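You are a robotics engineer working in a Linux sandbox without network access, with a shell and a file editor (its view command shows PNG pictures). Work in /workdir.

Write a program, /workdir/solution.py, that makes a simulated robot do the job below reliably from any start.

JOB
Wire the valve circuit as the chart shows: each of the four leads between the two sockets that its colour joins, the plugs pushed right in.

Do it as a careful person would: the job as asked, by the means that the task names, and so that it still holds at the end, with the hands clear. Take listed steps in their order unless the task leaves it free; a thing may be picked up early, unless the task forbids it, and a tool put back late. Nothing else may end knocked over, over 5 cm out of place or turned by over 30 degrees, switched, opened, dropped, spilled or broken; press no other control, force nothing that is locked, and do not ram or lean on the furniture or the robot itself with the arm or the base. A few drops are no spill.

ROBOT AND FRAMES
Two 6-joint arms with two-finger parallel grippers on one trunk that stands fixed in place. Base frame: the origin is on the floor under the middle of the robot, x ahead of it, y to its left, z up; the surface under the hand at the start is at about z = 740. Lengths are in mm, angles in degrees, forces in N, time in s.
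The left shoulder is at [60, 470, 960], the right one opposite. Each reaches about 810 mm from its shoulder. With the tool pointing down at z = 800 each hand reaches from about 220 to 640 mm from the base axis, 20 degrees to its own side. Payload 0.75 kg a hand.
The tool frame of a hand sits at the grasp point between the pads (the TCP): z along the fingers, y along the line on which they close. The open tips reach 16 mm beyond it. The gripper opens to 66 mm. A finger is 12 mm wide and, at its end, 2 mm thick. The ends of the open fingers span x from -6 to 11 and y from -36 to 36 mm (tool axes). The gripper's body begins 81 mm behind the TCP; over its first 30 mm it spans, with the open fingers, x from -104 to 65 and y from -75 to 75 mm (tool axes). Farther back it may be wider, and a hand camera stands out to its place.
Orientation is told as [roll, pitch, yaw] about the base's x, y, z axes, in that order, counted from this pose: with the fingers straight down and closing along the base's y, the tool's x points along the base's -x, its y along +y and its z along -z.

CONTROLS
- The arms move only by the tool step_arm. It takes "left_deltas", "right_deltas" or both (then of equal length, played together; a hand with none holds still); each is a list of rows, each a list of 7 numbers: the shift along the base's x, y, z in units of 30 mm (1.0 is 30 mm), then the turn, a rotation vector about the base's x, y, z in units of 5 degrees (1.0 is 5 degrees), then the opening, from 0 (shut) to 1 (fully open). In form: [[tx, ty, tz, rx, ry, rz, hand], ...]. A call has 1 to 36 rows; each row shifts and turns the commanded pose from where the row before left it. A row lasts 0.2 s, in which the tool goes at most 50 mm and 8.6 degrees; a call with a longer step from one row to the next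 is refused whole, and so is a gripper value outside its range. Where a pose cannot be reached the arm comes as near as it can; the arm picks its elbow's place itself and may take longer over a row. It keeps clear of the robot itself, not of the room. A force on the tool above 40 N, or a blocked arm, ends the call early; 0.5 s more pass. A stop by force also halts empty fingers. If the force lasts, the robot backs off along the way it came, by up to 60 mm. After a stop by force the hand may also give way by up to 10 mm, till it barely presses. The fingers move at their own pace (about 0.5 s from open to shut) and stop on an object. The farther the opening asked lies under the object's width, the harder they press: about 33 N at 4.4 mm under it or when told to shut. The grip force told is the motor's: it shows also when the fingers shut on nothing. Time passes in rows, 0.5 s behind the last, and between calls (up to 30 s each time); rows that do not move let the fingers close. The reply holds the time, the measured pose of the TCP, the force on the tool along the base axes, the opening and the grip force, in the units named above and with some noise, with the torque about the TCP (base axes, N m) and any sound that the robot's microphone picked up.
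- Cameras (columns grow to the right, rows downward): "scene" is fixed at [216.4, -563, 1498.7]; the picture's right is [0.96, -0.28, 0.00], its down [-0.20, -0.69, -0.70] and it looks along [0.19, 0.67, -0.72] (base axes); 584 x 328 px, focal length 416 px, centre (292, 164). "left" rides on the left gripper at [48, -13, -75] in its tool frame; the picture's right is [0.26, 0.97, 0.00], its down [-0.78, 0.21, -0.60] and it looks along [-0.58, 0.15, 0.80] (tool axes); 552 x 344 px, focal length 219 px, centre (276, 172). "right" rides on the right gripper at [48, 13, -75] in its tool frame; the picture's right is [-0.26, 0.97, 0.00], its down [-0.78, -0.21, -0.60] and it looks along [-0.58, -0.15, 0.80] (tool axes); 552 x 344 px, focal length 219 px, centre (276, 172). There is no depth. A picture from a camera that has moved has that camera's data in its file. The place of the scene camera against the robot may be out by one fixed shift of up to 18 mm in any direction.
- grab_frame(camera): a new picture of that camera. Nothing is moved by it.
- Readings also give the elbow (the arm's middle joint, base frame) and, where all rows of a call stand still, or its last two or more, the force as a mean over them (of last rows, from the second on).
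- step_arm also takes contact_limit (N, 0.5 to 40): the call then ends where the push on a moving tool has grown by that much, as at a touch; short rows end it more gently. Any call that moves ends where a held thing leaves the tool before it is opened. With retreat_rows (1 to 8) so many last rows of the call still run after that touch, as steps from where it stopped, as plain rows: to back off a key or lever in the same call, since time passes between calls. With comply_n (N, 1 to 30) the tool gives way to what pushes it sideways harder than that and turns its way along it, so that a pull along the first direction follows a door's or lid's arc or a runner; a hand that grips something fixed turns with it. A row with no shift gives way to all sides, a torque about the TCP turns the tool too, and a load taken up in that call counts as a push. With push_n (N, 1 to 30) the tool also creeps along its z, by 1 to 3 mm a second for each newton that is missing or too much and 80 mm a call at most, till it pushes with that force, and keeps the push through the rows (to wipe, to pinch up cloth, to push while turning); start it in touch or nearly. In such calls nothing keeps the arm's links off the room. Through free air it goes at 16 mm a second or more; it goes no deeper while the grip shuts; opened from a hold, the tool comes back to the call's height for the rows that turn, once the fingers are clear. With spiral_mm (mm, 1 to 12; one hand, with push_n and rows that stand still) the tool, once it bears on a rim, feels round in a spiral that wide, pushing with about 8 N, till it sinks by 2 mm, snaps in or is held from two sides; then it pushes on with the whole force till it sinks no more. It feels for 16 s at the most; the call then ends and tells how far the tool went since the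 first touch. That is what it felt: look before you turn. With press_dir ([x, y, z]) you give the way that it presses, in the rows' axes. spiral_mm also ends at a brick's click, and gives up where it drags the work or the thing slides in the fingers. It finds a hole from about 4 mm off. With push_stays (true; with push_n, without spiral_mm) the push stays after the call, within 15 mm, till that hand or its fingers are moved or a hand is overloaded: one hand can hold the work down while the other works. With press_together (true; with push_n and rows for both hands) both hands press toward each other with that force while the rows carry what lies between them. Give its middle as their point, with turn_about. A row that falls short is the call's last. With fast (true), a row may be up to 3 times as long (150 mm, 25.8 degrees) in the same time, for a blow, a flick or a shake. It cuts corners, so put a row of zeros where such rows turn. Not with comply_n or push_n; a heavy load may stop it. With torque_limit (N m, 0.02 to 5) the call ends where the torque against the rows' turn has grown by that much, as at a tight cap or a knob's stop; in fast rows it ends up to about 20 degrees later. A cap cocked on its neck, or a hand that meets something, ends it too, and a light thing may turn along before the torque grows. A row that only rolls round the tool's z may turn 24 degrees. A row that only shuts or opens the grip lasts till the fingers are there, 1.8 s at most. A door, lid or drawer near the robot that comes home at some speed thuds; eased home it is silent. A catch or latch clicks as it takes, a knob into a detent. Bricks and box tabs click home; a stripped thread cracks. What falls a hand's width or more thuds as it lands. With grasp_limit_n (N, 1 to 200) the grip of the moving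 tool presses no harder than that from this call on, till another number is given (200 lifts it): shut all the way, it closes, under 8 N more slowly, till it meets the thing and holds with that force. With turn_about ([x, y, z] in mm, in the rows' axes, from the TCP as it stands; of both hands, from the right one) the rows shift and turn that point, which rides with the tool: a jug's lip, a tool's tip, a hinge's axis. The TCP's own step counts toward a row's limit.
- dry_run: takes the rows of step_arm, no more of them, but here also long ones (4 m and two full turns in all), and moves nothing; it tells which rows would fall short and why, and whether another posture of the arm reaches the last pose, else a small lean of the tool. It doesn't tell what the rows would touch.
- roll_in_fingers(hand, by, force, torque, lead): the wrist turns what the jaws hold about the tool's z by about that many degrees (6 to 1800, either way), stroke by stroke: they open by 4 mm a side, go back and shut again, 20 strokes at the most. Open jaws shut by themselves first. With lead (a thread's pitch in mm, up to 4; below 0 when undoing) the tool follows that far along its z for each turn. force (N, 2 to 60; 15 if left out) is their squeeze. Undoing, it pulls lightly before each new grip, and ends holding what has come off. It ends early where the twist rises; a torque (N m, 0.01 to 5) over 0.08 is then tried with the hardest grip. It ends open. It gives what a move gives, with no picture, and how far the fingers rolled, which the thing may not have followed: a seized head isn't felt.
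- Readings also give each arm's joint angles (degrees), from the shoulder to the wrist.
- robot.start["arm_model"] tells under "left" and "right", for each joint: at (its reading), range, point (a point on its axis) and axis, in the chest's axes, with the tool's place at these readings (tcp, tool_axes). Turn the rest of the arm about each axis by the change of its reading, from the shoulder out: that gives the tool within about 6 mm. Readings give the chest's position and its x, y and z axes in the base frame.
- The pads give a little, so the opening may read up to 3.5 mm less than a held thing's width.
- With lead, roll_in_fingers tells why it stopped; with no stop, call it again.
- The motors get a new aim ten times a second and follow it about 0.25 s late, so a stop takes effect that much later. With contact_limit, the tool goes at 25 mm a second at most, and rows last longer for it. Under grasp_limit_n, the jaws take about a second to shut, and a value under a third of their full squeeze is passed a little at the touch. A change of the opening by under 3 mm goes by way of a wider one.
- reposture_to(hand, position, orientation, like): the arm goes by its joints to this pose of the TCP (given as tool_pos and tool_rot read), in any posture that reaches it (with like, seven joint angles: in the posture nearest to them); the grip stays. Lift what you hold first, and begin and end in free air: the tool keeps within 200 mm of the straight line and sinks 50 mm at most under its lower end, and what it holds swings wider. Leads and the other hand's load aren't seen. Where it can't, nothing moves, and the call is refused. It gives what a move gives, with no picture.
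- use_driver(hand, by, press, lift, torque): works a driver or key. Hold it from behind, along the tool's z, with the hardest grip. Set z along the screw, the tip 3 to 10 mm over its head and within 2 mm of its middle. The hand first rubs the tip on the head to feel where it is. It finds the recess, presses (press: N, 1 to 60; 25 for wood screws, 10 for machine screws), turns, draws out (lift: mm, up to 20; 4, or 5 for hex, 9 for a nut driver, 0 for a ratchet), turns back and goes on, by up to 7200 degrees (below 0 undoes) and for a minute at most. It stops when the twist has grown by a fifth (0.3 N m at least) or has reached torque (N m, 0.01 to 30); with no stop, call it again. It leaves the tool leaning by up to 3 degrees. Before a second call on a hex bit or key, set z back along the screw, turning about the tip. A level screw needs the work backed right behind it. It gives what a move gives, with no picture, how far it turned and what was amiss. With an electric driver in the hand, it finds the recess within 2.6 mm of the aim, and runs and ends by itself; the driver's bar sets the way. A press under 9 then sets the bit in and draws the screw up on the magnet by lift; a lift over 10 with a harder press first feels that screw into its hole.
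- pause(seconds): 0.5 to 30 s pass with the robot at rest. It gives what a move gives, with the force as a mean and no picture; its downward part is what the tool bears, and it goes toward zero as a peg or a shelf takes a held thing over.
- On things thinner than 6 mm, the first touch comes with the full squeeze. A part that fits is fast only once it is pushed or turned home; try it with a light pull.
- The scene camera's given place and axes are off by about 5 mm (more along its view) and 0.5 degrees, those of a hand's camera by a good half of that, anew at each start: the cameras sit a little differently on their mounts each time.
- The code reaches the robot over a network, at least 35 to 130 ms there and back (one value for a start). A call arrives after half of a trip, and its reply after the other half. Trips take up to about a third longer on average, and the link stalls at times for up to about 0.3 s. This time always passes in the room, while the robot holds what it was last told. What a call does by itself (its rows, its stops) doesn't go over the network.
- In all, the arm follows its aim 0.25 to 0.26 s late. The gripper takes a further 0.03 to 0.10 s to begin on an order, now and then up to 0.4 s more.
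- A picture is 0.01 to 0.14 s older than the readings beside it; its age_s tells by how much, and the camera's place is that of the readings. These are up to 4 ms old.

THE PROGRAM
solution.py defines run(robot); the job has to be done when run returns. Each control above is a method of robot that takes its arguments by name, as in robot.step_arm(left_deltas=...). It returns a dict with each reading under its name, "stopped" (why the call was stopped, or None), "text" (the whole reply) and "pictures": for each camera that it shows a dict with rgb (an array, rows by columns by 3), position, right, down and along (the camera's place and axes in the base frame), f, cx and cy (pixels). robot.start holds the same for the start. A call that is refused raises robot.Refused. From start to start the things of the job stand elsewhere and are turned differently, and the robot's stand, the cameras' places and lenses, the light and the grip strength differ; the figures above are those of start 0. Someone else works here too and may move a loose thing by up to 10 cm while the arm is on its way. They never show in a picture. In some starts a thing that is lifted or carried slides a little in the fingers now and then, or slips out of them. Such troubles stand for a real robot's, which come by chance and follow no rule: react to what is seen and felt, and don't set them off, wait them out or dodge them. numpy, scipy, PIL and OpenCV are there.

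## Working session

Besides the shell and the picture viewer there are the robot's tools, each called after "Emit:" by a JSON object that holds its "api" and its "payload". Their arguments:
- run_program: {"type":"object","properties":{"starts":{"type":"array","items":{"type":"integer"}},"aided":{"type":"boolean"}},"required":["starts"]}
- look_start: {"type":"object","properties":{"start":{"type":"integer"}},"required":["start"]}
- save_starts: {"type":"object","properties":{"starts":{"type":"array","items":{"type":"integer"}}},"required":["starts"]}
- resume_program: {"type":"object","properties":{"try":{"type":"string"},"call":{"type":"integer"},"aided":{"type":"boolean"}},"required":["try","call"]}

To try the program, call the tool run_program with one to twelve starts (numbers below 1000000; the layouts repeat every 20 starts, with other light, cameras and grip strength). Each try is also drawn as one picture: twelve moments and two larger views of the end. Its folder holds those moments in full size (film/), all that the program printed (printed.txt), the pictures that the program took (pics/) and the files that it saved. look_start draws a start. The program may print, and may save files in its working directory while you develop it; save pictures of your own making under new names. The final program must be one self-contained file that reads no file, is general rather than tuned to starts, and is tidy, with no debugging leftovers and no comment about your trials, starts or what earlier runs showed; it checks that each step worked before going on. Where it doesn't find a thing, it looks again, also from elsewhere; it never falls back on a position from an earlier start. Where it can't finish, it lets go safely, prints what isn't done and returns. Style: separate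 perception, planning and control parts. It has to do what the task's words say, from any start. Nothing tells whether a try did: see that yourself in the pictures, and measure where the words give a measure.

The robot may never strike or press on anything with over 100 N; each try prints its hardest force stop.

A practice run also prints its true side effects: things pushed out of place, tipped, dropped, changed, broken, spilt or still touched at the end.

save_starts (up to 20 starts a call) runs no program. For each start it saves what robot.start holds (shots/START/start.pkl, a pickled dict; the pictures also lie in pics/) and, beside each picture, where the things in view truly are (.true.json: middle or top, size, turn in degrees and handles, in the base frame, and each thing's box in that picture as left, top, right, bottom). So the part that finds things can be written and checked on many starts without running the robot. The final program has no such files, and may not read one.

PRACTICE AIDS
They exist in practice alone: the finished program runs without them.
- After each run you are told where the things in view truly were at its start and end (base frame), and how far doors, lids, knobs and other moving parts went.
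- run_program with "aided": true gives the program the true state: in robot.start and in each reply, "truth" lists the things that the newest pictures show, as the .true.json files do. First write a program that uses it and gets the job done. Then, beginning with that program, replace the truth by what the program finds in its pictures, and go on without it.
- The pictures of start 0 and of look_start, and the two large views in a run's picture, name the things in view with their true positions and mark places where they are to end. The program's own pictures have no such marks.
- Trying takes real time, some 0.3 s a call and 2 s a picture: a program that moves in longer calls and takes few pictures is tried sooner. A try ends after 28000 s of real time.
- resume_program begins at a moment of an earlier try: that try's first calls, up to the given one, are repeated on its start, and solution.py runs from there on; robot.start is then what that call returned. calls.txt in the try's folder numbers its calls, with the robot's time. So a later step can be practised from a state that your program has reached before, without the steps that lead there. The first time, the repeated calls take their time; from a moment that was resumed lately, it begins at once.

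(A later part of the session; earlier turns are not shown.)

```bash
cd /workdir; cat src/f_plan.py
```

```text
class Bench:
    """What is known of the wiring, the plugs on the table and those in the sockets."""

    def __init__(self):
        self.hues = np.zeros((4, 3))    # of the modules' fronts
        self.votes = Counter()          # (socket, colour), as read from the chart
        self.lying = []
        self.missed = []                # lying plugs that a look from close by did not bear out
        self.taken = set()              # sockets with a plug
        self.right_in = set()           # sockets whose plug was seen at its stop

    def note_chart(self, view):
        hues = unit(face_colours(view.picture, view.camera) / view.ground)
        self.hues = np.where(np.isnan(hues), self.hues, hues)
        self.votes.update(read_chart(view, self.hues))

    @property
    def wiring(self):
        """Each socket's colour; None until the chart has shown two sockets for every lead."""
        wiring = {int(socket): colour for (socket, colour), _ in reversed(self.votes.most_common())}
        return wiring if Counter(wiring.values()) == Counter(2 * COLOURS) else None

    @property
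    def all_found(self):
        return sum(not self.doubt(plug) for plug in self.lying) + len(self.taken) == len(SOCKETS)

    def doubt(self, plug):
        """How often the plug was looked for in vain where it seems to lie."""
        return sum(plug.matches(missed) for missed in self.missed)

    def sockets(self, colour):
        """A lead's two sockets, from left to right."""
        return sorted(socket for socket, wanted in self.wiring.items() if wanted == colour)

    def open_sockets(self, colour):
        return [socket for socket in self.sockets(colour) if socket not in self.taken]

    def plugs(self, colour):
        """A lead's lying plugs, from left to right."""
        return sorted((plug for plug in self.lying if plug.colour == colour), key=lambda plug: -plug.y)

    def forget(self, plug):
        self.lying = [other for other in self.lying if other is not plug]

    def note_plugs(self, view):
        """Bring the list of lying plugs up to date; returns those that this view shows."""
        wanted = {colour: len(self.open_sockets(colour)) if self.wiring else 2 for colour in COLOURS}
        seen = [plug for colour in COLOURS if wanted[colour] for plug in find_plugs(view, colour)
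                if not self._in_socket(view, plug)]
        lying = []
        for colour in COLOURS:
            fresh = [plug for plug in seen if plug.colour == colour]
            unseen = [old for old in self.plugs(colour) if all(old.distance(new) > 20 for new in fresh)]
            for old in unseen:
                in_sight = view.shows(old.pose(np.outer([-35, -15, 0, 15, 25], FORWARD)))
                old.likeness *= 0.4 if in_sight else 0.97
            plugs = [plug for plug in fresh + unseen if plug.likeness > 0.2]
            lying += sorted(plugs, key=lambda plug: self.doubt(plug) / 2 - plug.likeness)[:wanted[colour]]
        self.lying = lying
        debug('seen', [(p.colour, p.pose.p[:2].round(), round(p.pose.heading), round(float(p.likeness), 2)) for p in seen])
        return seen

    def find_again(self, plug, view):
        """The plug as a new view shows it, if it still lies as it did; else None."""
        new = next((seen for seen in self.note_plugs(view) if seen.matches(plug)), None)
        if new is None:
            self.forget(plug)
            self.missed.append(plug)
        return new

    def _in_socket(self, view, plug):
        """Whether what looks like a lying plug is one in a socket, on the same line of sight."""
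        sight = unit(plug.pose.p - view.camera.p)
        return any(np.linalg.norm(np.cross(SOCKETS[socket] - x * FORWARD - view.camera.p, sight)) < 13
                   for socket in self.taken if self.wiring[socket] == plug.colour for x in (5, 20, 35))


# ======================================================================================
# Planning
# ======================================================================================

GRASP_OPENING, LOOK_OPENING = 20.0, 30.0
WIDEST_SPAN = 320.0    # between the plugs of a lead, before the one drags the other
BESIDE = 36.0          # how far a lying plug has to be from a lead that hangs from its socket
ROW_END = SOCKET_Y[0] + BESIDE


@dataclass
class Task:
    """Bring a plug to a socket; or else out of the way, to about the y aside."""
    plug: Plug
    socket: int = None
    aside: float = None


class Schedule:
    """Chooses the order of the leads and the next plug to move.

    A lead is never laid over plugs that are still to go in: these are first moved beyond an end of the row.
    """
    MOST_MOVES_ASIDE = 6    # for each lead

    def __init__(self, bench, planner):
        self.bench, self.planner = bench, planner
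        self.moves_aside = Counter()
        self.order = min(itertools.permutations(COLOURS), key=self._cost)

    def _places(self, colour):
        return np.array([plug.y for plug in self.bench.plugs(colour)] or SOCKET_Y[self.bench.sockets(colour)])

    def _in_span(self, colour, places):
        """Whether a lead with its plugs at these y lies where the lead of this colour will hang."""
        left, right = SOCKET_Y[self.bench.sockets(colour)]
        return places.min() < left + BESIDE and places.max() > right - BESIDE

    def _cost(self, order):
        """Of the moves aside that an order needs, of dragging leads far, and of changing hands among many leads."""
        cost = 0.0
        for k, colour in enumerate(order):
            places = self._places(colour)
            first = next((j for j in range(k) if self._in_span(order[j], places)), None)
            if first is not None:
                side = np.sign(places.mean())
                laid_over = sum(side * (self._places(other).mean() - places.mean()) > 0 for other in order[first:k])
                moved = side * np.maximum(side * places, ROW_END)
                cost += 10 * laid_over + np.sum((moved != places) + ((moved - places) / 250) ** 2)
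                places = moved
            sockets = SOCKET_Y[self.bench.sockets(colour)][:len(places)]
            middle = np.array([self.planner.middle])
            crowd = sum(self._in_span(other, middle) for other in order[:k])
            cost += np.sum(((sockets - places) / 250) ** 2 + 0.7 * crowd * ((places - middle) * (sockets - middle) < 0))
        return cost

    def _clearing(self, colour, waiting):
        """The first task that clears a lead's span or frees a cornered plug, or None. The last lead goes farthest."""
        moves = []
        for other in reversed(waiting):
            places = self._places(other)
            side = 1 if places.mean() > 0 else -1
            if self.moves_aside[other] < self.MOST_MOVES_ASIDE:
                moves += [(plug, side) for plug in self.bench.plugs(other)[::side]
                          if (self._in_span(colour, places) and side * plug.y < ROW_END) or self._cornered(plug)]
        if not moves:
            return None
        plug, side = moves[0]
        return Task(plug, aside=side * (ROW_END + 15 + 36 * sum(later == side for _, later in moves[1:])))

    def _cornered(self, plug):
        """Whether a plug lies so close by an end of the row that it is hard to take even now."""
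        return (abs(plug.y) > SOCKET_Y[0] and plug.pose.p[0] > -45 and not self.bench.doubt(plug)
                and not self.planner.grasps(plug.pose))

    def _trouble(self, task):
        """Cost of twisting or stretching the lead, or of burying its other plug."""
        plug, y = task.plug, SOCKET_Y[task.socket]
        mates = [other for other in self.bench.plugs(plug.colour) if other is not plug]
        if not mates:
            return abs(plug.y - y) / 300
        mate, mate_socket = mates[0], sum(self.bench.sockets(plug.colour)) - task.socket
        twisted = (plug.y - mate.y) * (y - SOCKET_Y[mate_socket]) < 0
        direct = self.planner.direct(plug, task.socket) is not None
        end = y if direct else self.planner.middle
        passes = (plug.y - mate.y) * (end - mate.y) < 0
        twist = 2.0 if twisted else 3.5 * passes
        stretch = max(0.0, abs(end - mate.y) - WIDEST_SPAN) / 40
        return twist + stretch + (burial(task.socket, mate.pose) if direct else 0.8)

    def next_task(self):
        """What to do with which plug, or None if none is known to lie on the table."""
        colours = [colour for colour in self.order if self.bench.plugs(colour)]
        if not colours:
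            return None
        colour, *waiting = colours
        tasks = [Task(plug, socket) for plug in self.bench.plugs(colour) for socket in self.bench.open_sockets(colour)]
        return self._clearing(colour, waiting) or min(
            tasks, key=lambda task: self._trouble(task) + 4 * self.bench.doubt(task.plug))


def burial(socket, plug):
    """How much a plug in the socket, and the lead that hangs from it, would hinder taking a lying plug."""
    x, y, _ = np.moveaxis(plug.p - SOCKETS[socket], -1, 0)
    return np.maximum(0.0, 1 - np.abs(y) / 45) * np.interp(x, [-220, -110, -70], [4.0, 6.0, 12.0])


@dataclass
class Grasp:
    """How a hand takes a lying plug. A negative pitch leans it back; turn 180 takes the plug the other way round."""
    side: str
    pitch: float
    roll: float = 0.0
    turn: float = 0.0

    def tool(self, plug):
        """The tool's pose with the pads beside the plug's middle and the fingertips on the table."""
        lean = rotation([0, 0, plug.heading + self.turn]) @ rotation([self.roll, 0, 0]) @ rotation([0, self.pitch, 0])
        tool = Pose(lean @ TOOL_DOWN, plug.p - lean @ TOOL_DOWN @ PAD)
        return tool.shifted(tool.R[:, 2] * -tip_height(tool, GRASP_OPENING) / tool.R[2, 2])

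    @cached_property
    def held(self):
        """The plug's pose in the tool's frame."""
        plug = lying_plug(0.0, 0.0, 0.0)
        return between_pads(self.tool(plug), plug)


@dataclass
class Step:
    """Take a plug and put it into a socket, or else lay it down on a spot."""
    cost: float
    plug: Plug
    grasp: Grasp
    socket: int = None
    spot: Pose = None


def tip_height(tool, opening):
    return tool(finger_sections(opening)[:, 0].reshape(-1, 3))[:, 2].min() - TABLE_Z


def between_pads(tool, plug):
    """The plug's pose in the tool's frame once the pads have centred and aligned it."""
    held = tool.inverse() @ plug
    axis = unit(held.R[:, 0] * [1, 0, 1])
    across = LEFT * -np.sign(axis[0])
    return Pose(np.column_stack([axis, across, np.cross(axis, across)]), held.p * [1, 0, 1])


def hand_points(opening):
    """Points on the fingers and on the gripper's body, in the tool's frame."""
    sections = finger_sections(opening)
    fingers = [sections[:, :-1] + share * np.diff(sections, axis=1) for share in np.arange(0, 1, 0.125)]
    body = itertools.product(np.linspace(-104, 65, 9), np.linspace(-75, 75, 7), [-81.0])
    return np.vstack([np.reshape(fingers, (-1, 3)), list(body)])


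class Planner:
    """Chooses the hand for a task, how it leans, and where it lays a plug down."""
    PITCHES = {-12.0: 0.0, -20.0: 0.3, -4.0: 0.5, -28.0: 1.2, 12.0: 2.0}    # with their costs
    DEAREST_DIRECT = 4.5
    # Boxes round the modules, their fittings and the chart: least and greatest corner.
    FIXED = [[[0, -243, TABLE_Z], [90, 243, FACE_TOP]], [[14, -243, 0], [90, 243, 62]],
             [[150, -330, 0], [330, 330, 270]]]
    # The bare table that a lying plug needs round these places on its axis.
    FOOTPRINT = np.array([(-40, 5), (-30, 6), (-20, 10), (-10, 18), (0, 20), (10, 18), (21, 10), (32, 8)], float).T

    def __init__(self, calibration, bench):
        self.calibration, self.bench = calibration, bench

    @property
    def middle(self):
        """The y before the robot, where a plug can change hands."""
        return self.calibration.rail.inverse()([400.0, 0.0, 0.0])[1]

    def nearer_hand(self, y):
        return "left" if y > self.middle else "right"

    def clearance(self, points):
        plugs = [[SOCKETS[socket] - [44, 6, 6], SOCKETS[socket] + [0, 6, 6]] for socket in self.bench.taken]
        least, greatest = np.array(self.FIXED + plugs).transpose(1, 0, 2)[:, :, None]
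        return np.linalg.norm(np.maximum(np.maximum(least - points, points - greatest), 0), axis=2).min()

    def strain(self, side, tool):
        """Cost of stretching the arm to a pose; infinite where it is too short."""
        arm = self.calibration.kinematics[side]
        spare = arm.length - np.linalg.norm(self.calibration.rail(tool(arm.wrist)) - arm.shoulder, axis=-1)
        return np.where(spare > 16.0, (np.maximum(0.0, 75.0 - spare) / 40.0) ** 2, np.inf)

    def allows(self, side, tool, opening):
        """Whether the arm and the things on the table allow a pose."""
        if np.isinf(self.strain(side, tool)) or self.clearance(tool(hand_points(opening))) < 2.0:
            return False
        arm = self.calibration.kinematics[side]
        q = arm.solve(self.calibration.rail @ tool, arm.zero)
        return q is not None and all(q > arm.limits[:, 0] + 9) and all(q < arm.limits[:, 1] - [9, 3, 9, 9, 9, 9])

    def _cheapest(self, side, options, opening):
        """Of (cost, tool pose, choice), the cheapest allowed as (cost, choice)."""
        options = [(cost + self.strain(side, tool), tool, choice) for cost, tool, choice in options]
        for cost, tool, choice in sorted(options, key=lambda option: option[0]):
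            if self.allows(side, tool, opening):
                return cost, choice
        return np.inf, None

    def grasps(self, plug, turn=0.0):
        """The best grasp for each hand and pitch that work, as (cost, grasp), the cheapest first."""
        found = []
        for side, (pitch, cost) in itertools.product(SIDES, self.PITCHES.items()):
            grasps = [Grasp(side, pitch, roll, turn) for roll in (0.0, 10.0, -10.0, 18.0, -18.0)]
            options = [(cost + (grasp.roll / 11) ** 2, grasp.tool(plug), grasp) for grasp in grasps]
            found.append(self._cheapest(side, options, GRASP_OPENING))
        return sorted((option for option in found if option[1]), key=lambda option: option[0])

    def roll_for(self, side, held, socket):
        """How far to lean the hand sideways at a socket, with the cost."""
        return self._cheapest(side, [((roll / 22) ** 2, plug_in_socket(socket, roll=roll) @ held.inverse(), roll)
                                     for roll in np.arange(-30.0, 31.0, 10.0)], LOOK_OPENING)

    def direct(self, plug, socket):
        """The cheapest step in which one hand takes a plug to a socket, or None."""
        steps = [Step(cost + self.roll_for(grasp.side, grasp.held, socket)[0], plug, grasp, socket)
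                 for cost, grasp in self.grasps(plug.pose)]
        steps = [step for step in steps if step.cost < self.DEAREST_DIRECT]
        return min(steps, key=lambda step: step.cost, default=None)

    def hold_in_socket(self, socket, depth):
        """The grasp and the tool's pose for taking hold of a plug in its socket, a little deeper in the fingers."""
        options = []
        for grasp in (Grasp(side, -20.0) for side in SIDES):
            held = grasp.held.shifted([-3.0, 0.0, -3.0])
            cost, roll = self.roll_for(grasp.side, held, socket)
            options.append((cost, grasp, plug_in_socket(socket, depth, roll or 0.0) @ held.inverse()))
        return min(options, key=lambda option: option[0])[1:]

    def lift(self, side, tool, held):
        """Poses that raise a plug from the table, drawing its pin from under any lead first where there is room."""
        back = tool.shifted(3 * UP - 22 * (tool @ held).R[:, 0])
        poses = [back] if self.allows(side, back, 2 * PLUG_RADIUS) else [tool.shifted(6 * UP - 8 * FORWARD)]
        return poses + [poses[0].shifted(12 * UP)]

    def crowding(self, spots, plug, room):
        """Cost of laying a plug on spots among the other plugs and the leads."""
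        along, needed = self.FOOTPRINT
        bare = np.array([room(spots(x * FORWARD)) / radius for x, radius in zip(along, needed)]).min(axis=0)
        cost = np.interp(bare, [0.0, 0.6, 1.0, 1.8], [12.0, 5.0, 1.0, 0.0])
        cost = cost + sum(burial(socket, spots) for socket in self.bench.taken)
        mates = [other.pose for other in self.bench.plugs(plug.colour) if other is not plug]
        mates += [plug_in_socket(socket) for socket in self.bench.sockets(plug.colour) if socket in self.bench.taken]
        for mate in mates:
            span = np.linalg.norm(spots(-60 * FORWARD) - mate(-60 * FORWARD), axis=-1)
            cost = cost + np.maximum(0.0, span - WIDEST_SPAN) / 40
            cost = cost + 1.5 * ((spots.p[..., 1] - mate.p[1]) * (plug.y - mate.p[1]) < 0)
        return cost

    def _unsuited(self, spots, task):
        """Cost of spots for what a task wants of them."""
        x, y, _ = spots.p.T
        if task.socket is None:
            beyond = np.sign(task.aside) * y > ROW_END + 10
            return np.where(beyond, np.abs(y - task.aside) / 60 + np.abs(x + 90) / 150, np.inf)
        onward = np.inf
        for side in SIDES:
            held = Grasp(side, -20.0).held
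            cost = self.strain(side, spots @ held.inverse()) + self.roll_for(side, held, task.socket)[0]
            onward = np.minimum(onward, cost)
        cost = onward + np.abs(x + 110) / 150
        for other in set(self.bench.open_sockets(task.plug.colour)) - {task.socket}:
            cost += burial(other, spots) + 1.5 * ((y - SOCKET_Y[other]) * (SOCKET_Y[task.socket] - SOCKET_Y[other]) < 0)
        return cost

    def spot_for(self, task, grasp, room):
        """Where to lay the plug down with this grasp, with the cost."""
        x, y = np.mgrid[-230:21:10.0, -370:371:8.0].reshape(2, -1)
        options = []
        for yaw in (-60, 60) if grasp.turn else (-25, 0, 25):
            spots = lying_plug(x, y, yaw)
            costs = (self.strain(grasp.side, spots @ grasp.held.inverse()) + self.crowding(spots, task.plug, room)
                     + self._unsuited(spots, task) + np.abs(y - task.plug.y) / 500 + abs(yaw) / 100)
            best = [k for k in np.argsort(costs)[:12] if np.isfinite(costs[k])]
            options += [(costs[k], lying_plug(x[k], y[k], yaw)) for k in best]
        for cost, spot in sorted(options, key=lambda option: option[0]):
            if self.allows(grasp.side, spot @ grasp.held.inverse(), LOOK_OPENING) and (
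                    task.socket is None or self.direct(Plug(task.plug.colour, spot, 1.0), task.socket)):
                return cost, spot
        return np.inf, None

    def shift(self, task, room):
        """The step that lays a plug out of the way, or where a hand can take it to its socket; or None."""
        for turn in (0.0, 180.0):
            steps = []
            for cost, grasp in self.grasps(task.plug.pose, turn)[:3]:
                more, spot = self.spot_for(task, grasp, room)
                if spot is not None:
                    steps.append(Step(cost + more, task.plug, grasp, spot=spot))
            if steps:
                return min(steps, key=lambda step: step.cost)
        return None

    def swing(self, step):
        """A tool pose high behind the spot, at which the lead's loop hangs clear of the other leads; or None."""
        spans = [np.linalg.norm(mate.pose.p - step.spot.p) for mate in self.bench.plugs(step.plug.colour)]
        high = (step.spot @ step.grasp.held.inverse()).shifted(210 * UP - 50 * FORWARD)
        return high if spans and max(spans) < 160 and self.allows(step.grasp.side, high, LOOK_OPENING) else None

    def pull(self, plug, room):
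        """The step that draws a plug to a free place by its lead, which it grasps as if a plug lay there; or None."""
        steps = []
        for k, place in list(enumerate(room.lead))[2::3]:
            length = 22.0 + 5 * k
            bare = min(room(place(np.outer([-12, 0, 12], LEFT)))) / 8
            pinched = Plug(plug.colour, place, 1.0)
            effort = np.interp(bare, [0.0, 1.0], [8.0, 0.0]) + length / 40 + 6 * self.bench.doubt(pinched)
            for cost, grasp in (self.grasps(place) or self.grasps(place, 180.0))[:1]:
                for swing, distance in itertools.product(range(-60, 61, 20), range(60, 141, 20)):
                    heading = place.heading + swing
                    end = lying_plug(*lying_plug(*place.p[:2], heading)(-distance * FORWARD)[:2], heading)
                    trailing = Pose(end.R, end(length * FORWARD)[None])
                    more = (self.strain(grasp.side, grasp.tool(end)) + self.crowding(trailing, plug, room)[0]
                            + abs(swing) / 80 + abs(end.heading) / 80 + distance / 150 + 20 * (end.p[0] < -300))
                    steps.append(Step(effort + cost + more, pinched, grasp, spot=end))
        return next((step for step in sorted(steps, key=lambda step: step.cost)[:60]
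                     if self.allows(step.grasp.side, step.grasp.tool(step.spot), LOOK_OPENING)), None)

    def way(self, start, goal, opening, held=None):
        """Poses that lead from start to goal above the plugs, the leads and the modules."""
        points = hand_points(opening)
        points = points if held is None else np.vstack([points, held(np.outer([-26, 0, 32], FORWARD))])
        for height in (45.0, 70.0, 100.0):
            first, last = (pose.shifted(UP * max(0.0, height - pose.p[2])) for pose in (start, goal))
            step = first.step_to(last)
            if all(self.clearance(first.moved(step * share)(points)) > 10 for share in np.linspace(0, 1, 12)):
                break
        return [first] * int(first.p[2] > start.p[2] + 3) + [last] * int(last.p[2] > goal.p[2] + 3) + [goal]
```

```bash
cd /workdir; cat src/a_head.py src/b_geom.py src/e_model.py src/g_arm.py
```

```text
"""Wire the valve circuit: plug each lead into the two sockets that the chart gives for its colour.

The file has four parts: geometry, perception, planning and control. Lengths are in mm, angles in degrees.
Unless said otherwise, poses are in the rail's frame. It lies in the modules' fronts, in the middle of the
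row of sockets, with x into the fronts, y to the left and z up.
"""
import contextlib
import itertools
from collections import Counter
from dataclasses import dataclass
from functools import cached_property

import cv2
import numpy as np
from scipy import ndimage
from scipy.linalg import block_diag
from scipy.optimize import nnls
from scipy.spatial import KDTree
from scipy.spatial.transform import Rotation

# ======================================================================================
# Geometry
# ======================================================================================

SIDES = {"left": 1, "right": -1}
FULL_OPENING = 66.0
TOOL_DOWN = np.diag([-1.0, 1.0, -1.0])
# Sections through a finger, in the tool's frame: z, least and greatest x, least and greatest y outside the pad.
FINGER = ((16.0, -2.1, 7.8, 0.0, 1.8), (-29.6, -17.3, 17.0, 4.2, 21.8),
          (-43.0, -21.0, 24.0, 5.8, 35.0), (-55.0, -24.0, 20.0, 6.8, 35.0), (-81.0, -30.0, 12.0, 8.5, 26.0))
PAD = np.array([2.6, 0.0, 10.5])

TABLE_HEIGHT = 740.0    # in the base frame
TABLE_Z = -40.0
FORWARD, LEFT, UP = np.eye(3)
MODULE_Y = 124.0 * np.array([1.5, 0.5, -0.5, -1.5])
SOCKET_Y = (MODULE_Y[:, None] + 51.6 * np.array([0.5, -0.5])).ravel()
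SOCKETS = np.column_stack([np.zeros(8), SOCKET_Y, np.zeros(8)])
SOCKET_RADIUS = 8.25
FACE_DEPTH, FACE_HALF_WIDTH, FACE_TOP, FACE_BOTTOM = 0.4, 54.4, 36.5, -32.3

# A plug's frame lies in the middle of its body, with x toward the pin. Parts are (x, radius) rings.
PLUG_RADIUS, BODY_END, PIN_LENGTH = 6.0, 16.0, 16.0
PIN_TIP = np.array([BODY_END + PIN_LENGTH, 0.0, 0.0])
PLUG_BODY = ((-BODY_END, 5.2), (-15.2, 6.1), (15.0, PLUG_RADIUS), (BODY_END, 5.0))
PLUG_SLEEVE = ((-26.2, 2.6), (-BODY_END, 4.0))
LYING_Z, LEAD_Z = TABLE_Z + 6.5, TABLE_Z + 2.5    # of a plug and of its lead on the table
COLOURS = ("red", "black", "blue", "green")


def rotation(vector):
    """Matrix of a rotation vector."""
    return Rotation.from_rotvec(vector, degrees=True).as_matrix()


def rotation_vector(matrix):
    return Rotation.from_matrix(matrix).as_rotvec(degrees=True)


def unit(vectors):
    return vectors / np.maximum(np.linalg.norm(vectors, axis=-1, keepdims=True), 1e-9)


@dataclass(eq=False)
class Pose:
    R: np.ndarray
    p: np.ndarray

    def __matmul__(self, other):
        return Pose(self.R @ other.R, self.R @ other.p + self.p)

    def __call__(self, points):
        return np.asarray(points) @ self.R.T + self.p

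    def inverse(self):
        return Pose(self.R.T, -self.R.T @ self.p)

    def shifted(self, offset):
        return Pose(self.R, self.p + offset)

    def moved(self, step):
        """Shifted by step[:3] and turned about its own origin by step[3:], in the outer axes."""
        return Pose(rotation(step[3:]) @ self.R, self.p + step[:3])

    def step_to(self, other):
        return np.r_[other.p - self.p, rotation_vector(other.R @ self.R.T)]

    @property
    def heading(self):
        return np.degrees(np.arctan2(self.R[1, 0], self.R[0, 0]))


IDENTITY = Pose(np.eye(3), np.zeros(3))


def tool_pose(position, angles):
    """Pose of a tool from its place and [roll, pitch, yaw]."""
    return Pose(Rotation.from_euler("xyz", angles, degrees=True).as_matrix() @ TOOL_DOWN, np.array(position, float))


def finger_sections(opening):
    """Corners of the two fingers' sections in the tool's frame: (finger, section, corner, xyz)."""
    return np.array([[[(x, side * (opening / 2 + y), z) for x in (x0, x1) for y in (y0, y1)]
                      for z, x0, x1, y0, y1 in FINGER] for side in (1, -1)])


def plug_rings(part):
    angles = np.linspace(0, 2 * np.pi, 28, endpoint=False)
    return np.concatenate([np.column_stack([np.full(28, x), r * np.cos(angles), r * np.sin(angles)]) for x, r in part])


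def lying_plug(x, y, yaw):
    """A plug on the table; with arrays for x and y, many at once."""
    return Pose(rotation([0, 0, yaw]), np.stack(np.broadcast_arrays(x, y, LYING_Z), axis=-1))


def plug_in_socket(socket, depth=PIN_LENGTH, roll=0.0):
    """A plug in line with a socket, its pin that deep in it."""
    return Pose(rotation([roll, 0, 0]), SOCKETS[socket] + depth * FORWARD - PIN_TIP)

class Kinematics:
    """An arm's six joints, in the base frame."""

    def __init__(self, model, chest):
        self.joints = [i for i, axis in enumerate(model["axis"]) if np.linalg.norm(axis) > 0.5]
        self.zero = np.array(model["at"])[self.joints]
        self.limits = np.array(model["range"])[self.joints]
        self.axes = unit(np.array(model["axis"])[self.joints]) @ chest.R.T
        self.points = chest(np.array(model["point"])[self.joints])
        self.tool = chest @ Pose(Rotation.from_matrix(np.transpose(model["tool_axes"])).as_matrix(),
                                 np.array(model["tcp"], float))
        self.shoulder, elbow, wrist = self.points[[1, 2, 4]]
        self.wrist = self.tool.inverse()(wrist)
        self.length = np.linalg.norm(elbow - self.shoulder) + np.linalg.norm(wrist - elbow)

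    def chain(self, q):
        """Tool pose, and the joints' axes and points."""
        turns = rotation(self.axes * (q - self.zero)[:, None])
        link, axes, points = IDENTITY, [], []
        for turn, axis, point in zip(turns, self.axes, self.points):
            axes.append(link.R @ axis)
            points.append(link(point))
            link = link @ Pose(turn, point - turn @ point)
        return link @ self.tool, np.array(axes), np.array(points)

    def pose(self, q):
        return self.chain(q)[0]

    def jacobian(self, q, point=None):
        """Shift of a point of the tool (mm) and turn of the tool (degrees) per degree of each joint."""
        tool, axes, points = self.chain(q)
        return np.vstack([np.radians(np.cross(axes, (tool.p if point is None else point) - points)).T, axes.T])

    def load(self, q):
        """The lever on each joint of a weight in the hand, in a measure of about 1 at the shoulder."""
        tool, axes, points = self.chain(q)
        return np.radians(np.cross(axes, tool([0, 0, -110.0]) - points))[:, 2] / 10.0

    def solve(self, goal, q):
        """Joint angles near q for the pose, or None."""
        for _ in range(40):
            tool, axes, points = self.chain(q)
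            miss = tool.step_to(goal)
            if np.abs(miss).max() < 0.005:
                return q
            jacobian = np.vstack([np.radians(np.cross(axes, tool.p - points)).T, axes.T])
            step = np.linalg.solve(jacobian.T @ jacobian + 1e-3 * np.eye(6), jacobian.T @ miss)
            q = q + step * min(1.0, 20.0 / np.abs(step).max())
        return None


class Calibration:
    """Kalman estimate of the rail's place and of what the arms' readings leave out.

    Per arm these are the joints' zero errors, their bending under weight, and the camera's seat on the hand.
    """
    ARM_SPREAD = np.r_[1.5, 1.0, 1.0, 4.0, 3.0, 3.0, [0.4] * 2, [1.5] * 2, [3.0] * 3, [0.3] * 3]
    PICTURE_NOISE = np.diag([0.5, 0.5, 0.5, 0.15, 0.15, 0.15]) ** 2

    def __init__(self, kinematics):
        self.kinematics = kinematics
        self.parts = {"left": slice(4, 20), "right": slice(20, 36)}
        self.state = np.r_[530.0, 0.0, TABLE_HEIGHT - TABLE_Z, 0.0, np.zeros(32)]
        self.covariance = np.diag(np.r_[40.0, 100.0, 0.3, 6.0, self.ARM_SPREAD, self.ARM_SPREAD]) ** 2

    @property
    def rail(self):
        return self._rail(self.state)

    @staticmethod
    def _rail(state):
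        return Pose(rotation([0, 0, state[3]]), state[:3])

    def joint_error(self, side, q, state=None):
        errors = (self.state if state is None else state)[self.parts[side]]
        return errors[:6] + np.r_[0, errors[6:10], 0] * self.kinematics[side].load(q)

    def true_tool(self, side, q, state=None):
        state = self.state if state is None else state
        return self._rail(state).inverse() @ self.kinematics[side].pose(q + self.joint_error(side, q, state))

    def true_mount(self, side, mount, state=None):
        return mount.moved((self.state if state is None else state)[self.parts[side]][10:])

    def seat_camera(self, side, shift):
        """Take in how far the camera truly sits from its given place on the hand."""
        index = np.r_[self.parts[side]][10:13]
        total = self.covariance[np.ix_(index, index)] + 0.4 ** 2 * np.eye(3)
        gain = self.covariance[:, index] @ np.linalg.inv(total)
        self.state = self.state + gain @ (shift - self.state[index])
        self.covariance = self.covariance - gain @ total @ gain.T

    def _camera(self, side, q, mount, state):
        return self.true_tool(side, q, state) @ self.true_mount(side, mount, state)

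    def _linearise(self, side, q, mount, state):
        camera = self._camera(side, q, mount, state)
        jacobian = np.zeros((6, len(state)))
        for k in np.r_[:4, self.parts[side]]:
            jacobian[:, k] = camera.step_to(self._camera(side, q, mount, state + 0.01 * np.eye(len(state))[k])) / 0.01
        return camera, jacobian

    def predict(self, side, q, mount):
        """The camera's pose in the rail's frame and its covariance."""
        camera, jacobian = self._linearise(side, q, mount, self.state)
        return camera, jacobian @ self.covariance @ jacobian.T + self.PICTURE_NOISE

    def learn(self, side, q, mount, camera, covariance):
        state = self.state
        for _ in range(3):
            expected, jacobian = self._linearise(side, q, mount, state)
            total = jacobian @ self.covariance @ jacobian.T + covariance + self.PICTURE_NOISE
            gain = self.covariance @ jacobian.T @ np.linalg.inv(total)
            state = self.state + gain @ (expected.step_to(camera) + jacobian @ (state - self.state))
        self.state = state
        self.covariance = self.covariance - gain @ total @ gain.T



# ======================================================================================
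# Control
# ======================================================================================

class Failure(Exception):
    """The job cannot be finished."""


class Setback(Exception):
    """A step did not work."""


class Hindered(Setback):
    """A plug cannot be taken where it lies."""


class Arm:
    """Moves one hand to true poses and looks through its camera.

    A joint comes to rest within SLACK of its aim less its droop, on the side that it came from.
    """
    SLACK = np.array([0.23, 0.8, 0.55, 0.1, 0.15, 0.35])
    DROOP = np.array([0.0, 1.5, 0.5, 2.0, 2.0, 0.0])
    STIFFNESS = np.array([1.6, 2.4, 3.0, 0.9, 2.1, 1.0])    # N m per degree

    def __init__(self, robot, side, calibration):
        self.robot, self.side, self.calibration = robot, side, calibration
        self.kinematics = calibration.kinematics[side]
        self._read(robot.start)
        picture = Picture(robot.start["pictures"][side])
        self.mount = self.kinematics.pose(self.q).inverse() @ picture.read_pose
        self.ground = np.median(picture.rgb, axis=(0, 1))
        self.aim = self._rest_aim(self.q)
        self.grip = self.opening
        self.trim = IDENTITY    # what the last picture adds to the calibrated pose
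        self.camera_seated = self.rail_found = False

    def _read(self, reply):
        self.opening, self.squeeze = reply[f"{self.side}_opening"], reply[f"{self.side}_grip_force"]
        self.q = np.array(reply[f"{self.side}_joint angles"])[self.kinematics.joints]
        self._refine(tool_pose(reply[f"{self.side}_tool_pos"], reply[f"{self.side}_tool_rot"]))

    def _refine(self, read_tool):
        q = self.kinematics.solve(read_tool, self.q)
        self.q = self.q if q is None else q

    def _rest_aim(self, q):
        return q + self.DROOP * self.kinematics.load(q)

    @property
    def tool(self):
        return self.calibration.true_tool(self.side, self.q) @ self.trim

    def _jacobian(self, q, point):
        """Motion of a point of the tool per degree of each joint."""
        q = q + self.calibration.joint_error(self.side, q)
        axes = self.calibration.rail.R.T
        return block_diag(axes, axes) @ self.kinematics.jacobian(q, self.kinematics.pose(q)(point))

    def _joints_for(self, goal, near):
        """The joints' readings with the tool truly at the goal."""
        q = self.kinematics.solve(self.calibration.rail @ goal @ self.trim.inverse(), near)
        if q is None:
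            raise Setback(f"the {self.side} arm does not reach its goal")
        return q - self.calibration.joint_error(self.side, q)

    def _run(self, aims, stride, learn, opening=None, rest=1):
        """Play straight lines through the aims (joint angles), then learn from where the arm came to rest."""
        self.grip = self.grip if opening is None else opening
        grip = [min(1.0, self.grip / FULL_OPENING)]
        rows, aim, expected = [], self.aim, self.q
        for target in aims:
            pose = self.kinematics.pose(aim)
            step = pose.step_to(self.kinematics.pose(target))
            count = max(1, int(np.ceil(max(np.linalg.norm(step[:3]) / stride, np.linalg.norm(step[3:]) / 7.5))))
            rows += [list(step / count / np.repeat([30.0, 5.0], 3)) + grip] * count
            for k in range(1, count + 1):
                aim = self.kinematics.solve(pose.moved(step * k / count), aim)
                if aim is None:
                    raise Setback(f"the {self.side} arm cannot follow its path")
                middle = 2 * aim - self._rest_aim(aim)
                expected = np.clip(expected, middle - self.SLACK, middle + self.SLACK)
        rows += [[0.0] * 6 + grip] * rest
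        for first in range(0, len(rows), 36):
            reply = self.robot.step_arm(**{f"{self.side}_deltas": rows[first:first + 36]})
            self._read(reply)
            if reply["stopped"]:
                self.aim = self._rest_aim(self.q)
                raise Setback(f"the {self.side} arm was stopped: {reply['stopped']}")
        self.aim = aim + learn * (self.q - expected)

    def _lead(self, q, start, end):
        """The aim at q that takes up the slack for going from start to end."""
        step = self.kinematics.pose(start).step_to(self.kinematics.pose(end))
        turns = np.linalg.lstsq(self.kinematics.jacobian(q), step, rcond=1e-4)[0]
        return self._rest_aim(q) + self.SLACK * np.clip(turns / 0.2, -1, 1)

    def go(self, *goals, opening=None, stride=30.0):
        """Through free air by way of the goals."""
        path = [self.q]
        for goal in goals:
            path.append(self._joints_for(goal, path[-1]))
        aims = [self._lead(path[0], *path[:2])] + [self._lead(end, start, end) for start, end in zip(path, path[1:])]
        self._run(aims, stride, 1.0, opening)

    def steer(self, goal, point, direction, learn=0.5, opening=None):
        """A short, exact step of a point of the tool along a line of approach, turning no joint against it."""
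        jacobian = self._jacobian(self.q, point)
        wanted = np.r_[goal(point) - self.tool(point), self.tool.step_to(goal)[3:]]
        way = np.sign(np.linalg.solve(jacobian, wanted + np.r_[12 * direction, 0, 0, 0]))
        weight = block_diag(np.eye(3) - 0.8 * np.outer(direction, direction), 0.35 * np.eye(3))
        q = self.q + way * nnls(weight @ jacobian * way, weight @ wanted, maxiter=500)[0]
        self._run([self._rest_aim(q) + self.SLACK * way], 5.0, learn, opening)

    def press(self, point, direction, force, shift):
        """Aim so that the soft joints give a force along the direction alone, once the tool has made the shift."""
        jacobian = self._jacobian(self.q, point)
        way = np.sign(np.linalg.solve(jacobian, np.r_[direction, 0, 0, 0]))
        q = self.q + np.linalg.solve(jacobian, np.r_[shift, 0, 0, 0])
        torque = np.degrees(jacobian[:3].T @ direction) * force / 1000
        self._run([self._rest_aim(q) + self.SLACK * way + torque / self.STIFFNESS], 5.0, 0.0, rest=2)

    def relax(self):
        """Take all force off the tool without moving it."""
        self._run([self._rest_aim(self.q)], 12.0, 0.0)

    def set_opening(self, opening):
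        self._run([], 1.0, 0.0, opening, rest=3)

    def look(self, taken):
        """Take a picture; the rail in it refines the calibration. taken are the sockets with a plug."""
        picture = Picture(self.robot.grab_frame(camera=self.side)["pictures"][self.side])
        self._refine(picture.read_pose @ self.mount.inverse())
        calibration = self.calibration
        if not self.camera_seated and self.opening > 60:
            seat = fit_fingers(picture, self.mount, self.opening)
            if seat is not None:
                calibration.seat_camera(self.side, seat.p - self.mount.p)
                self.camera_seated = True
        picture.hide_fingers(calibration.true_mount(self.side, self.mount), self.opening)
        prior, spread = calibration.predict(self.side, self.q, self.mount)
        rough = match_sockets(picture, prior, spread) if np.diag(spread)[:3].max() > 3.5 ** 2 else prior
        fit = track_rail(picture, prior, spread, rough, taken) if rough else None
        on_rail = fit is not None and (self.rail_found or fit.whole)
        if on_rail:
            self.rail_found = True
            calibration.learn(self.side, self.q, self.mount, fit.measured, fit.covariance)
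        mount = calibration.true_mount(self.side, self.mount)
        if on_rail:
            self.trim = calibration.true_tool(self.side, self.q).inverse() @ fit.camera @ mount.inverse()
        debug('look', self.side, fit and (fit.whole, prior.step_to(fit.camera), self.trim.p))
        camera = self.tool @ mount
        ground = table_colour(picture, camera)
        self.ground = self.ground if ground is None else ground
        return record(View(picture, camera, self.tool, self.ground, on_rail))
```

```bash
cd /workdir; cat src/c_vis.py src/d_seen.py
```

```text
# ======================================================================================
# Perception
# ======================================================================================

class Picture:
    """One camera picture. Pixel coordinates are array indices (column, row)."""

    def __init__(self, data):
        self.rgb = data["rgb"].astype(np.float32)
        self.f = data["f"]
        self.centre = np.array([data["cx"], data["cy"]]) - 0.5
        axes = np.column_stack([data["right"], data["down"], data["along"]])
        self.read_pose = Pose(Rotation.from_matrix(axes).as_matrix(), np.array(data["position"], float))
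        self.hidden = np.zeros(self.rgb.shape[:2], np.float32)

    def project(self, camera, points):
        local = (points - camera.p) @ camera.R
        return self.f * local[..., :2] / np.maximum(local[..., 2:], 1.0) + self.centre

    def on_level(self, camera, pixels, z):
        """Where the pixels' rays meet the level z."""
        rays = np.concatenate([(pixels - self.centre) / self.f, np.ones_like(pixels[..., :1])], axis=-1) @ camera.R.T
        return camera.p + rays * ((z - camera.p[2]) / np.minimum(rays[..., 2:], -1e-3))

    def pose_jacobian(self, camera, points, pivot=None):
        """Change of the points' pixels, (n, 2, 6), as the camera shifts and turns about the pivot or itself."""
        offset = points - (camera.p if pivot is None else pivot)
        local = (points - camera.p) @ camera.R
        depth = np.maximum(local[:, 2], 1.0)
        lens = np.zeros((len(points), 2, 3))
        lens[:, 0, 0] = lens[:, 1, 1] = 1.0
        lens[:, :, 2] = -local[:, :2] / depth[:, None]
        by_point = lens @ camera.R.T * (self.f / depth)[:, None, None]
        return np.concatenate([-by_point, np.radians(np.cross(by_point, offset[:, None]))], axis=2)

    def sample(self, pixels, image=None, outside=0.0):
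        image = self.rgb if image is None else image
        flat = np.clip(pixels, -1e4, 1e4).astype(np.float32).reshape(-1, pixels.shape[-2], 2)
        values = cv2.remap(image, flat, None, cv2.INTER_LINEAR, borderValue=(outside,) * 3)
        return values.reshape(pixels.shape[:-1] + image.shape[2:])

    def hide_fingers(self, mount, opening):
        """Mark the dark pixels where the fingers should be; mount is the camera in the tool's frame."""
        shape = np.zeros(self.hidden.shape, np.uint8)
        for finger in finger_sections(opening):
            for near, far in zip(finger, finger[1:]):
                cv2.fillConvexPoly(shape, np.round(hull_of(self, mount, np.vstack([near, far]))).astype(np.int32), 1)
        shape = cv2.dilate(shape, np.ones((5, 5)))
        dark = (self.rgb.max(axis=2) < 95) & (np.ptp(self.rgb, axis=2) < 30)
        self.hidden = cv2.morphologyEx(shape * dark, cv2.MORPH_OPEN, np.ones((5, 5))).astype(np.float32)

    def shows(self, pixels):
        """Which pixels lie in the picture and not behind the hand's own fingers."""
        return self.sample(pixels, self.hidden, outside=1.0) < 0.01


def find_edges(picture, pixels, normals, reach, accept):
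    """Along each normal, the offset of the strongest edge whose two sides pass accept(inner, outer)."""
    half = int(np.ceil(2 * reach)) + 1
    offsets = 0.5 * np.arange(-half - 5, half + 6)
    line = pixels[:, None] + normals[:, None] * offsets[:, None]
    colours = ndimage.gaussian_filter1d(picture.sample(line), 0.8, axis=1)
    shown = picture.shows(line)
    slope = np.linalg.norm(colours[:, 6:-4] - colours[:, 4:-6], axis=2)
    usable = accept(colours[:, :-10], colours[:, 10:]) & shown[:, :-10] & shown[:, 10:]
    peak = (slope[:, 1:-1] >= slope[:, :-2]) & (slope[:, 1:-1] > slope[:, 2:]) & usable[:, 1:-1]
    middle = offsets[6:-6]
    score = np.where(peak, slope[:, 1:-1] * np.exp(-0.7 * (middle / reach) ** 2), 0.0)
    best, rows = score.argmax(axis=1), np.arange(len(pixels))
    before, at, after = (slope[rows, best + k] for k in range(3))
    shift = 0.25 * (after - before) / np.maximum(2 * at - before - after, 1e-6)
    return middle[best] + np.clip(shift, -0.25, 0.25), score[rows, best] > 3.0


def outward_normals(pixels, along, outward):
    """Unit normals of an outline in the picture, from neighbours along it and just outside it."""
    tangent = unit(along - pixels)
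    normals = np.column_stack([tangent[:, 1], -tangent[:, 0]])
    return normals * np.sign(((outward - pixels) * normals).sum(axis=1))[:, None]


def face_grid(y, z):
    yy, zz = np.meshgrid(y, z)
    return np.stack([np.zeros_like(yy), yy, zz], axis=-1)


SPOT_NOISE = 1.2    # pixels


def socket_candidates(picture, camera):
    """Pixels of round dark spots of a socket's size near the row; camera is in the rail's frame."""
    pixels = picture.project(camera, face_grid(np.arange(-420.0, 420.0), np.arange(-100.0, 100.0)))
    bright = cv2.GaussianBlur(picture.sample(pixels).max(axis=2), (0, 0), 0.8)

    def ring(radius, count):
        angles = np.linspace(0, 2 * np.pi, count, endpoint=False)
        return [np.roll(bright, (round(radius * np.sin(a)), round(radius * np.cos(a))), (0, 1)) for a in angles]

    around = np.min(ring(11.5, 16), axis=0)
    spot = np.max(ring(5.2, 8) + [0.8 * bright], axis=0)
    score = cv2.GaussianBlur((around - spot) / (around + 25.0), (0, 0), 1.0)
    peaks = (score > 0.13) & (score == ndimage.maximum_filter(score, 15)) & picture.shows(pixels)
    return pixels[peaks][np.argsort(-score[peaks])[:14]]


def fit_to_sockets(picture, prior, spread, sockets, pixels):
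    """Camera pose that puts the given sockets on the given pixels, its covariance and its cost."""
    camera, weight = prior, np.linalg.inv(spread)
    for _ in range(3):
        jacobian = picture.pose_jacobian(camera, SOCKETS[sockets]).reshape(-1, 6) / SPOT_NOISE
        miss = (pixels - picture.project(camera, SOCKETS[sockets])).ravel() / SPOT_NOISE
        covariance = np.linalg.inv(weight + jacobian.T @ jacobian)
        camera = camera.moved(covariance @ (jacobian.T @ miss + weight @ camera.step_to(prior)))
        if camera.p[0] > -20 or ((SOCKETS[sockets] - camera.p) @ camera.R[:, 2]).min() < 20:
            return prior, spread, np.inf
    miss = (pixels - picture.project(camera, SOCKETS[sockets])).ravel() / SPOT_NOISE
    away = prior.step_to(camera)
    return camera, covariance, miss @ miss + away @ weight @ away


def match_sockets(picture, prior, spread):
    """Rough camera pose from the dark spots that best fit the row of sockets, or None."""
    spots = socket_candidates(picture, prior)

    def surprise(camera, covariance):
        """Squared distance of each spot from each socket, in standard deviations."""
        jacobian = picture.pose_jacobian(camera, SOCKETS)
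        gate = np.linalg.inv(jacobian @ covariance @ jacobian.transpose(0, 2, 1) + SPOT_NOISE ** 2 * np.eye(2))
        gaps = spots[:, None] - picture.project(camera, SOCKETS)
        return np.einsum("ski,kij,skj->sk", gaps, gate, gaps)

    def matches(chosen, sockets):
        """Score and camera pose of a match, and of those that grow out of it spot by spot."""
        camera, covariance, cost = fit_to_sockets(picture, prior, spread, sockets, spots[chosen])
        yield 12 * len(sockets) - cost, camera
        others = surprise(camera, covariance)
        others[chosen] = others[:, sockets] = np.inf
        if cost <= 40 and others.min() <= 12:
            spot, socket = np.unravel_index(others.argmin(), others.shape)
            yield from matches(chosen + [spot], sockets + [socket])

    seeds = itertools.permutations(np.argwhere(surprise(prior, spread) < 25), 2)
    found = [match for (a, i), (b, j) in seeds if a != b and 0 < j - i < 3 for match in matches([a, b], [i, j])]
    score, camera = max(found, key=lambda match: match[0], default=(0.0, None))
    return camera if score > 8.0 else None


def rail_outline():
    """Points on the sockets' rims and the fronts' borders: place, way outward, module, socket or -1."""
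    rows = []
    for k, socket in enumerate(SOCKETS):
        for angle in np.linspace(0, 2 * np.pi, 20, endpoint=False):
            out = np.array([0, np.cos(angle), np.sin(angle)])
            rows.append((socket + SOCKET_RADIUS * out, out, k // 2, k))
    for m, middle in enumerate(MODULE_Y):
        for y in middle + np.linspace(-50, 50, 16):
            rows += [([FACE_DEPTH, y, FACE_TOP], [0, 0, 1], m, -1), ([FACE_DEPTH, y, FACE_BOTTOM], [0, 0, -1], m, -1)]
        for z, side in itertools.product(np.linspace(-27, 31, 10), (1, -1)):
            rows.append(([FACE_DEPTH, middle + side * FACE_HALF_WIDTH, z], [0, side, 0], m, -1))
    return tuple(np.array(column) for column in zip(*rows))


RAIL_POINTS, RAIL_OUTWARD, RAIL_MODULE, RAIL_SOCKET = rail_outline()


def face_colours(picture, camera):
    """Ground colour of each module's front; NaN where too little of it shows."""
    colours = np.full((4, 3), np.nan)
    for m, middle in enumerate(MODULE_Y):
        pixels = picture.project(camera, face_grid(middle + np.linspace(-48, 48, 33), np.linspace(-27, 31, 20)))
        values = picture.sample(pixels)[picture.shows(pixels)]
        values = values[values.max(axis=1) > 85]
        if len(values) >= 20:
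            colours[m] = np.median(values, axis=0)
    return colours


def like_colour(colours, wanted, tolerance):
    """True where colours have the wanted hue and roughly its brightness."""
    level = colours.sum(axis=-1) / wanted.sum(axis=-1)
    hue = np.linalg.norm(unit(colours) - unit(wanted), axis=-1)
    return (hue < tolerance) & (level > 0.6) & (level < 1.5)


@dataclass
class RailFit:
    camera: Pose              # in the rail's frame
    measured: Pose            # the same, from this picture alone
    covariance: np.ndarray    # of the measured pose
    whole: bool               # whether both end modules show, so that no module is taken for another


def track_rail(picture, prior, spread, start, taken):
    """Camera pose in the rail's frame from the outlines of the sockets and the fronts, or None.

    The search begins at the pose start; taken are the sockets whose rims lie partly behind a plug.
    """
    camera = start
    free = ~np.isin(RAIL_SOCKET, list(taken)) | (RAIL_OUTWARD[:, 2] > 0.4)
    blur = np.zeros(2)    # how far the lens moves the borders and the rims outward, in pixels
    weight = np.linalg.inv(block_diag(spread, 0.25 ** 2 * np.eye(2)))
    on_socket = (RAIL_SOCKET >= 0)[:, None]
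    for widest in (7.0, 4.0, 2.5, 2.0, 1.5):
        face = face_colours(picture, camera)[RAIL_MODULE][:, None]

        def accept(inner, outer):
            rim = like_colour(outer, face, 0.16) & (inner.max(axis=2) < 0.72 * outer.max(axis=2))
            border = like_colour(inner, face, 0.13) & (np.linalg.norm(outer - inner, axis=2) > 22)
            return np.where(on_socket, rim, border)

        pixels = picture.project(camera, RAIL_POINTS)
        normals = outward_normals(pixels, picture.project(camera, RAIL_POINTS + np.cross([1, 0, 0], RAIL_OUTWARD)),
                                  picture.project(camera, RAIL_POINTS + RAIL_OUTWARD))
        offsets, found = find_edges(picture, pixels, normals, widest, accept)
        found &= free
        if found.sum() < 25:
            return None
        points, normals = RAIL_POINTS[found], normals[found]
        edges = pixels[found] + normals * offsets[found, None]
        rim, bottom = RAIL_SOCKET[found] >= 0, RAIL_OUTWARD[found, 2] < -0.5
        noise = np.where(rim, 0.35, np.where(bottom, 0.6, 1.0))
        for _ in range(4):
            miss = ((edges - picture.project(camera, points)) * normals).sum(axis=1) - blur[1 * rim]
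            trust = 1 / (1 + (miss / (0.35 * widest)) ** 2) ** 2 / noise ** 2
            jacobian = np.einsum("ni,nij->nj", normals, picture.pose_jacobian(camera, points))
            jacobian = np.column_stack([jacobian, ~rim, rim])
            covariance = np.linalg.inv(weight + jacobian.T * trust @ jacobian)
            step = covariance @ (jacobian.T @ (trust * miss) + weight @ np.r_[camera.step_to(prior), -blur])
            camera, blur = camera.moved(step[:6]), blur + step[6:]
    good = np.abs(miss) < 0.8
    rims = np.bincount(RAIL_SOCKET[found][good] + 1, minlength=9)[1:] / 20
    if good.mean() < 0.6 or good.sum() < 25:
        return None
    # The pose that the picture alone asks for, so that the prior is not counted twice.
    information = jacobian.T * trust @ jacobian + block_diag(np.diag([1e-4] * 3 + [1e-3] * 3), weight[6:, 6:])
    alone = np.linalg.inv(information)
    step = alone @ (jacobian.T @ (trust * miss) - np.r_[np.zeros(6), weight[6:, 6:] @ blur])
    return RailFit(camera, camera.moved(step[:6]), alone[:6, :6], min(rims[:2].max(), rims[-2:].max()) > 0.4)



def trace_lead(view, plug):
    """Poses along a lying plug's lead, 5 mm apart from its sleeve on, as far as it shows; x points to the plug."""
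    own = cv2.GaussianBlur(view.shares[plug.colour], (0, 0), 0.8)
    bends = np.arange(-15.0, 15.1, 1.5)
    place, heading = plug.pose(-22 * FORWARD), plug.pose.heading
    poses, unseen = [], 0
    while len(poses) < 24 and unseen < 4:
        poses.append(lying_plug(*place[:2], heading))
        angles = np.radians(heading + np.outer(bends, np.arange(0.5, 5)))
        arcs = place - 5 * np.cumsum(np.stack([np.cos(angles), np.sin(angles), 0 * angles], axis=-1), axis=1)
        arcs[..., 2] = LEAD_Z
        score = view.sample(arcs, own).mean(axis=1) - 0.004 * np.abs(bends)
        best = score.argmax()
        unseen = unseen + 1 if score[best] < 0.25 else 0
        place, heading = arcs[best, 0], heading + bends[best]
    return poses[:max(3, len(poses) - unseen)]


def is_crossed(view, plug):
    """Whether a lead shows across a lying plug."""
    def shows_along(first, last, y, share):
        return np.sum(view.sample(plug.pose(np.outer(np.arange(first, last), FORWARD) + y * LEFT), share) > 0.55) >= 2

    foreign = view.foreign_shares[plug.colour]
    any_lead = np.maximum(foreign, view.shares[plug.colour])
    return shows_along(-20, 10, 0, foreign) or all(shows_along(-16, 33, y, any_lead) for y in (-11, 11))


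def foreign_between_fingers(view, colour):
    """Whether a lead of another colour shows between the fingertips. A black one cannot be told from the fingers."""
    gap = view.tool(np.array(list(itertools.product(range(-2, 9, 2), range(-9, 10), (8, 14))), float))
    return any(np.sum(view.sample(gap, view.shares[name]) > 0.55) > 8 for name in set(COLOURS) - {colour, "black"})


class Room:
    """How much bare table there is round each place, in a view from above, with one plug and its lead left out."""
    CORNER, CELL, SHAPE = np.array([-360.0, -420.0]), 2.0, (240, 420)

    def __init__(self, view, plug):
        self.lead = trace_lead(view, plug)
        places = self.CORNER + self.CELL * np.moveaxis(np.indices(self.SHAPE), 0, -1)
        points = np.dstack([places, np.full(self.SHAPE, LEAD_Z)])
        on_plug = self._near(view, points, plug.pose(np.outer(np.arange(-24, 33, 2), FORWARD)), 10.0)
        on_lead = self._near(view, points, np.array([pose.p for pose in self.lead]), 8.0)
        blocked = ~on_bench(points) | ~view.picture.shows(view.picture.project(view.camera, points))
        for name, share in view.shares.items():
            own = on_plug | on_lead if name == plug.colour else on_plug & (name == "black")
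            blocked |= (view.sample(points, share) > 0.35) & ~own
        self.room = self.CELL * ndimage.distance_transform_edt(~blocked)

    @staticmethod
    def _near(view, points, spine, radius):
        """Which points of the table lie near the spine, as the camera sees it."""
        spine = view.picture.on_level(view.camera, view.picture.project(view.camera, spine), LEAD_Z)
        return KDTree(spine).query(points, distance_upper_bound=radius)[0] < radius

    def __call__(self, points):
        cells = (points[..., :2] - self.CORNER) / self.CELL
        return ndimage.map_coordinates(self.room, np.moveaxis(cells, -1, 0), order=1)
```

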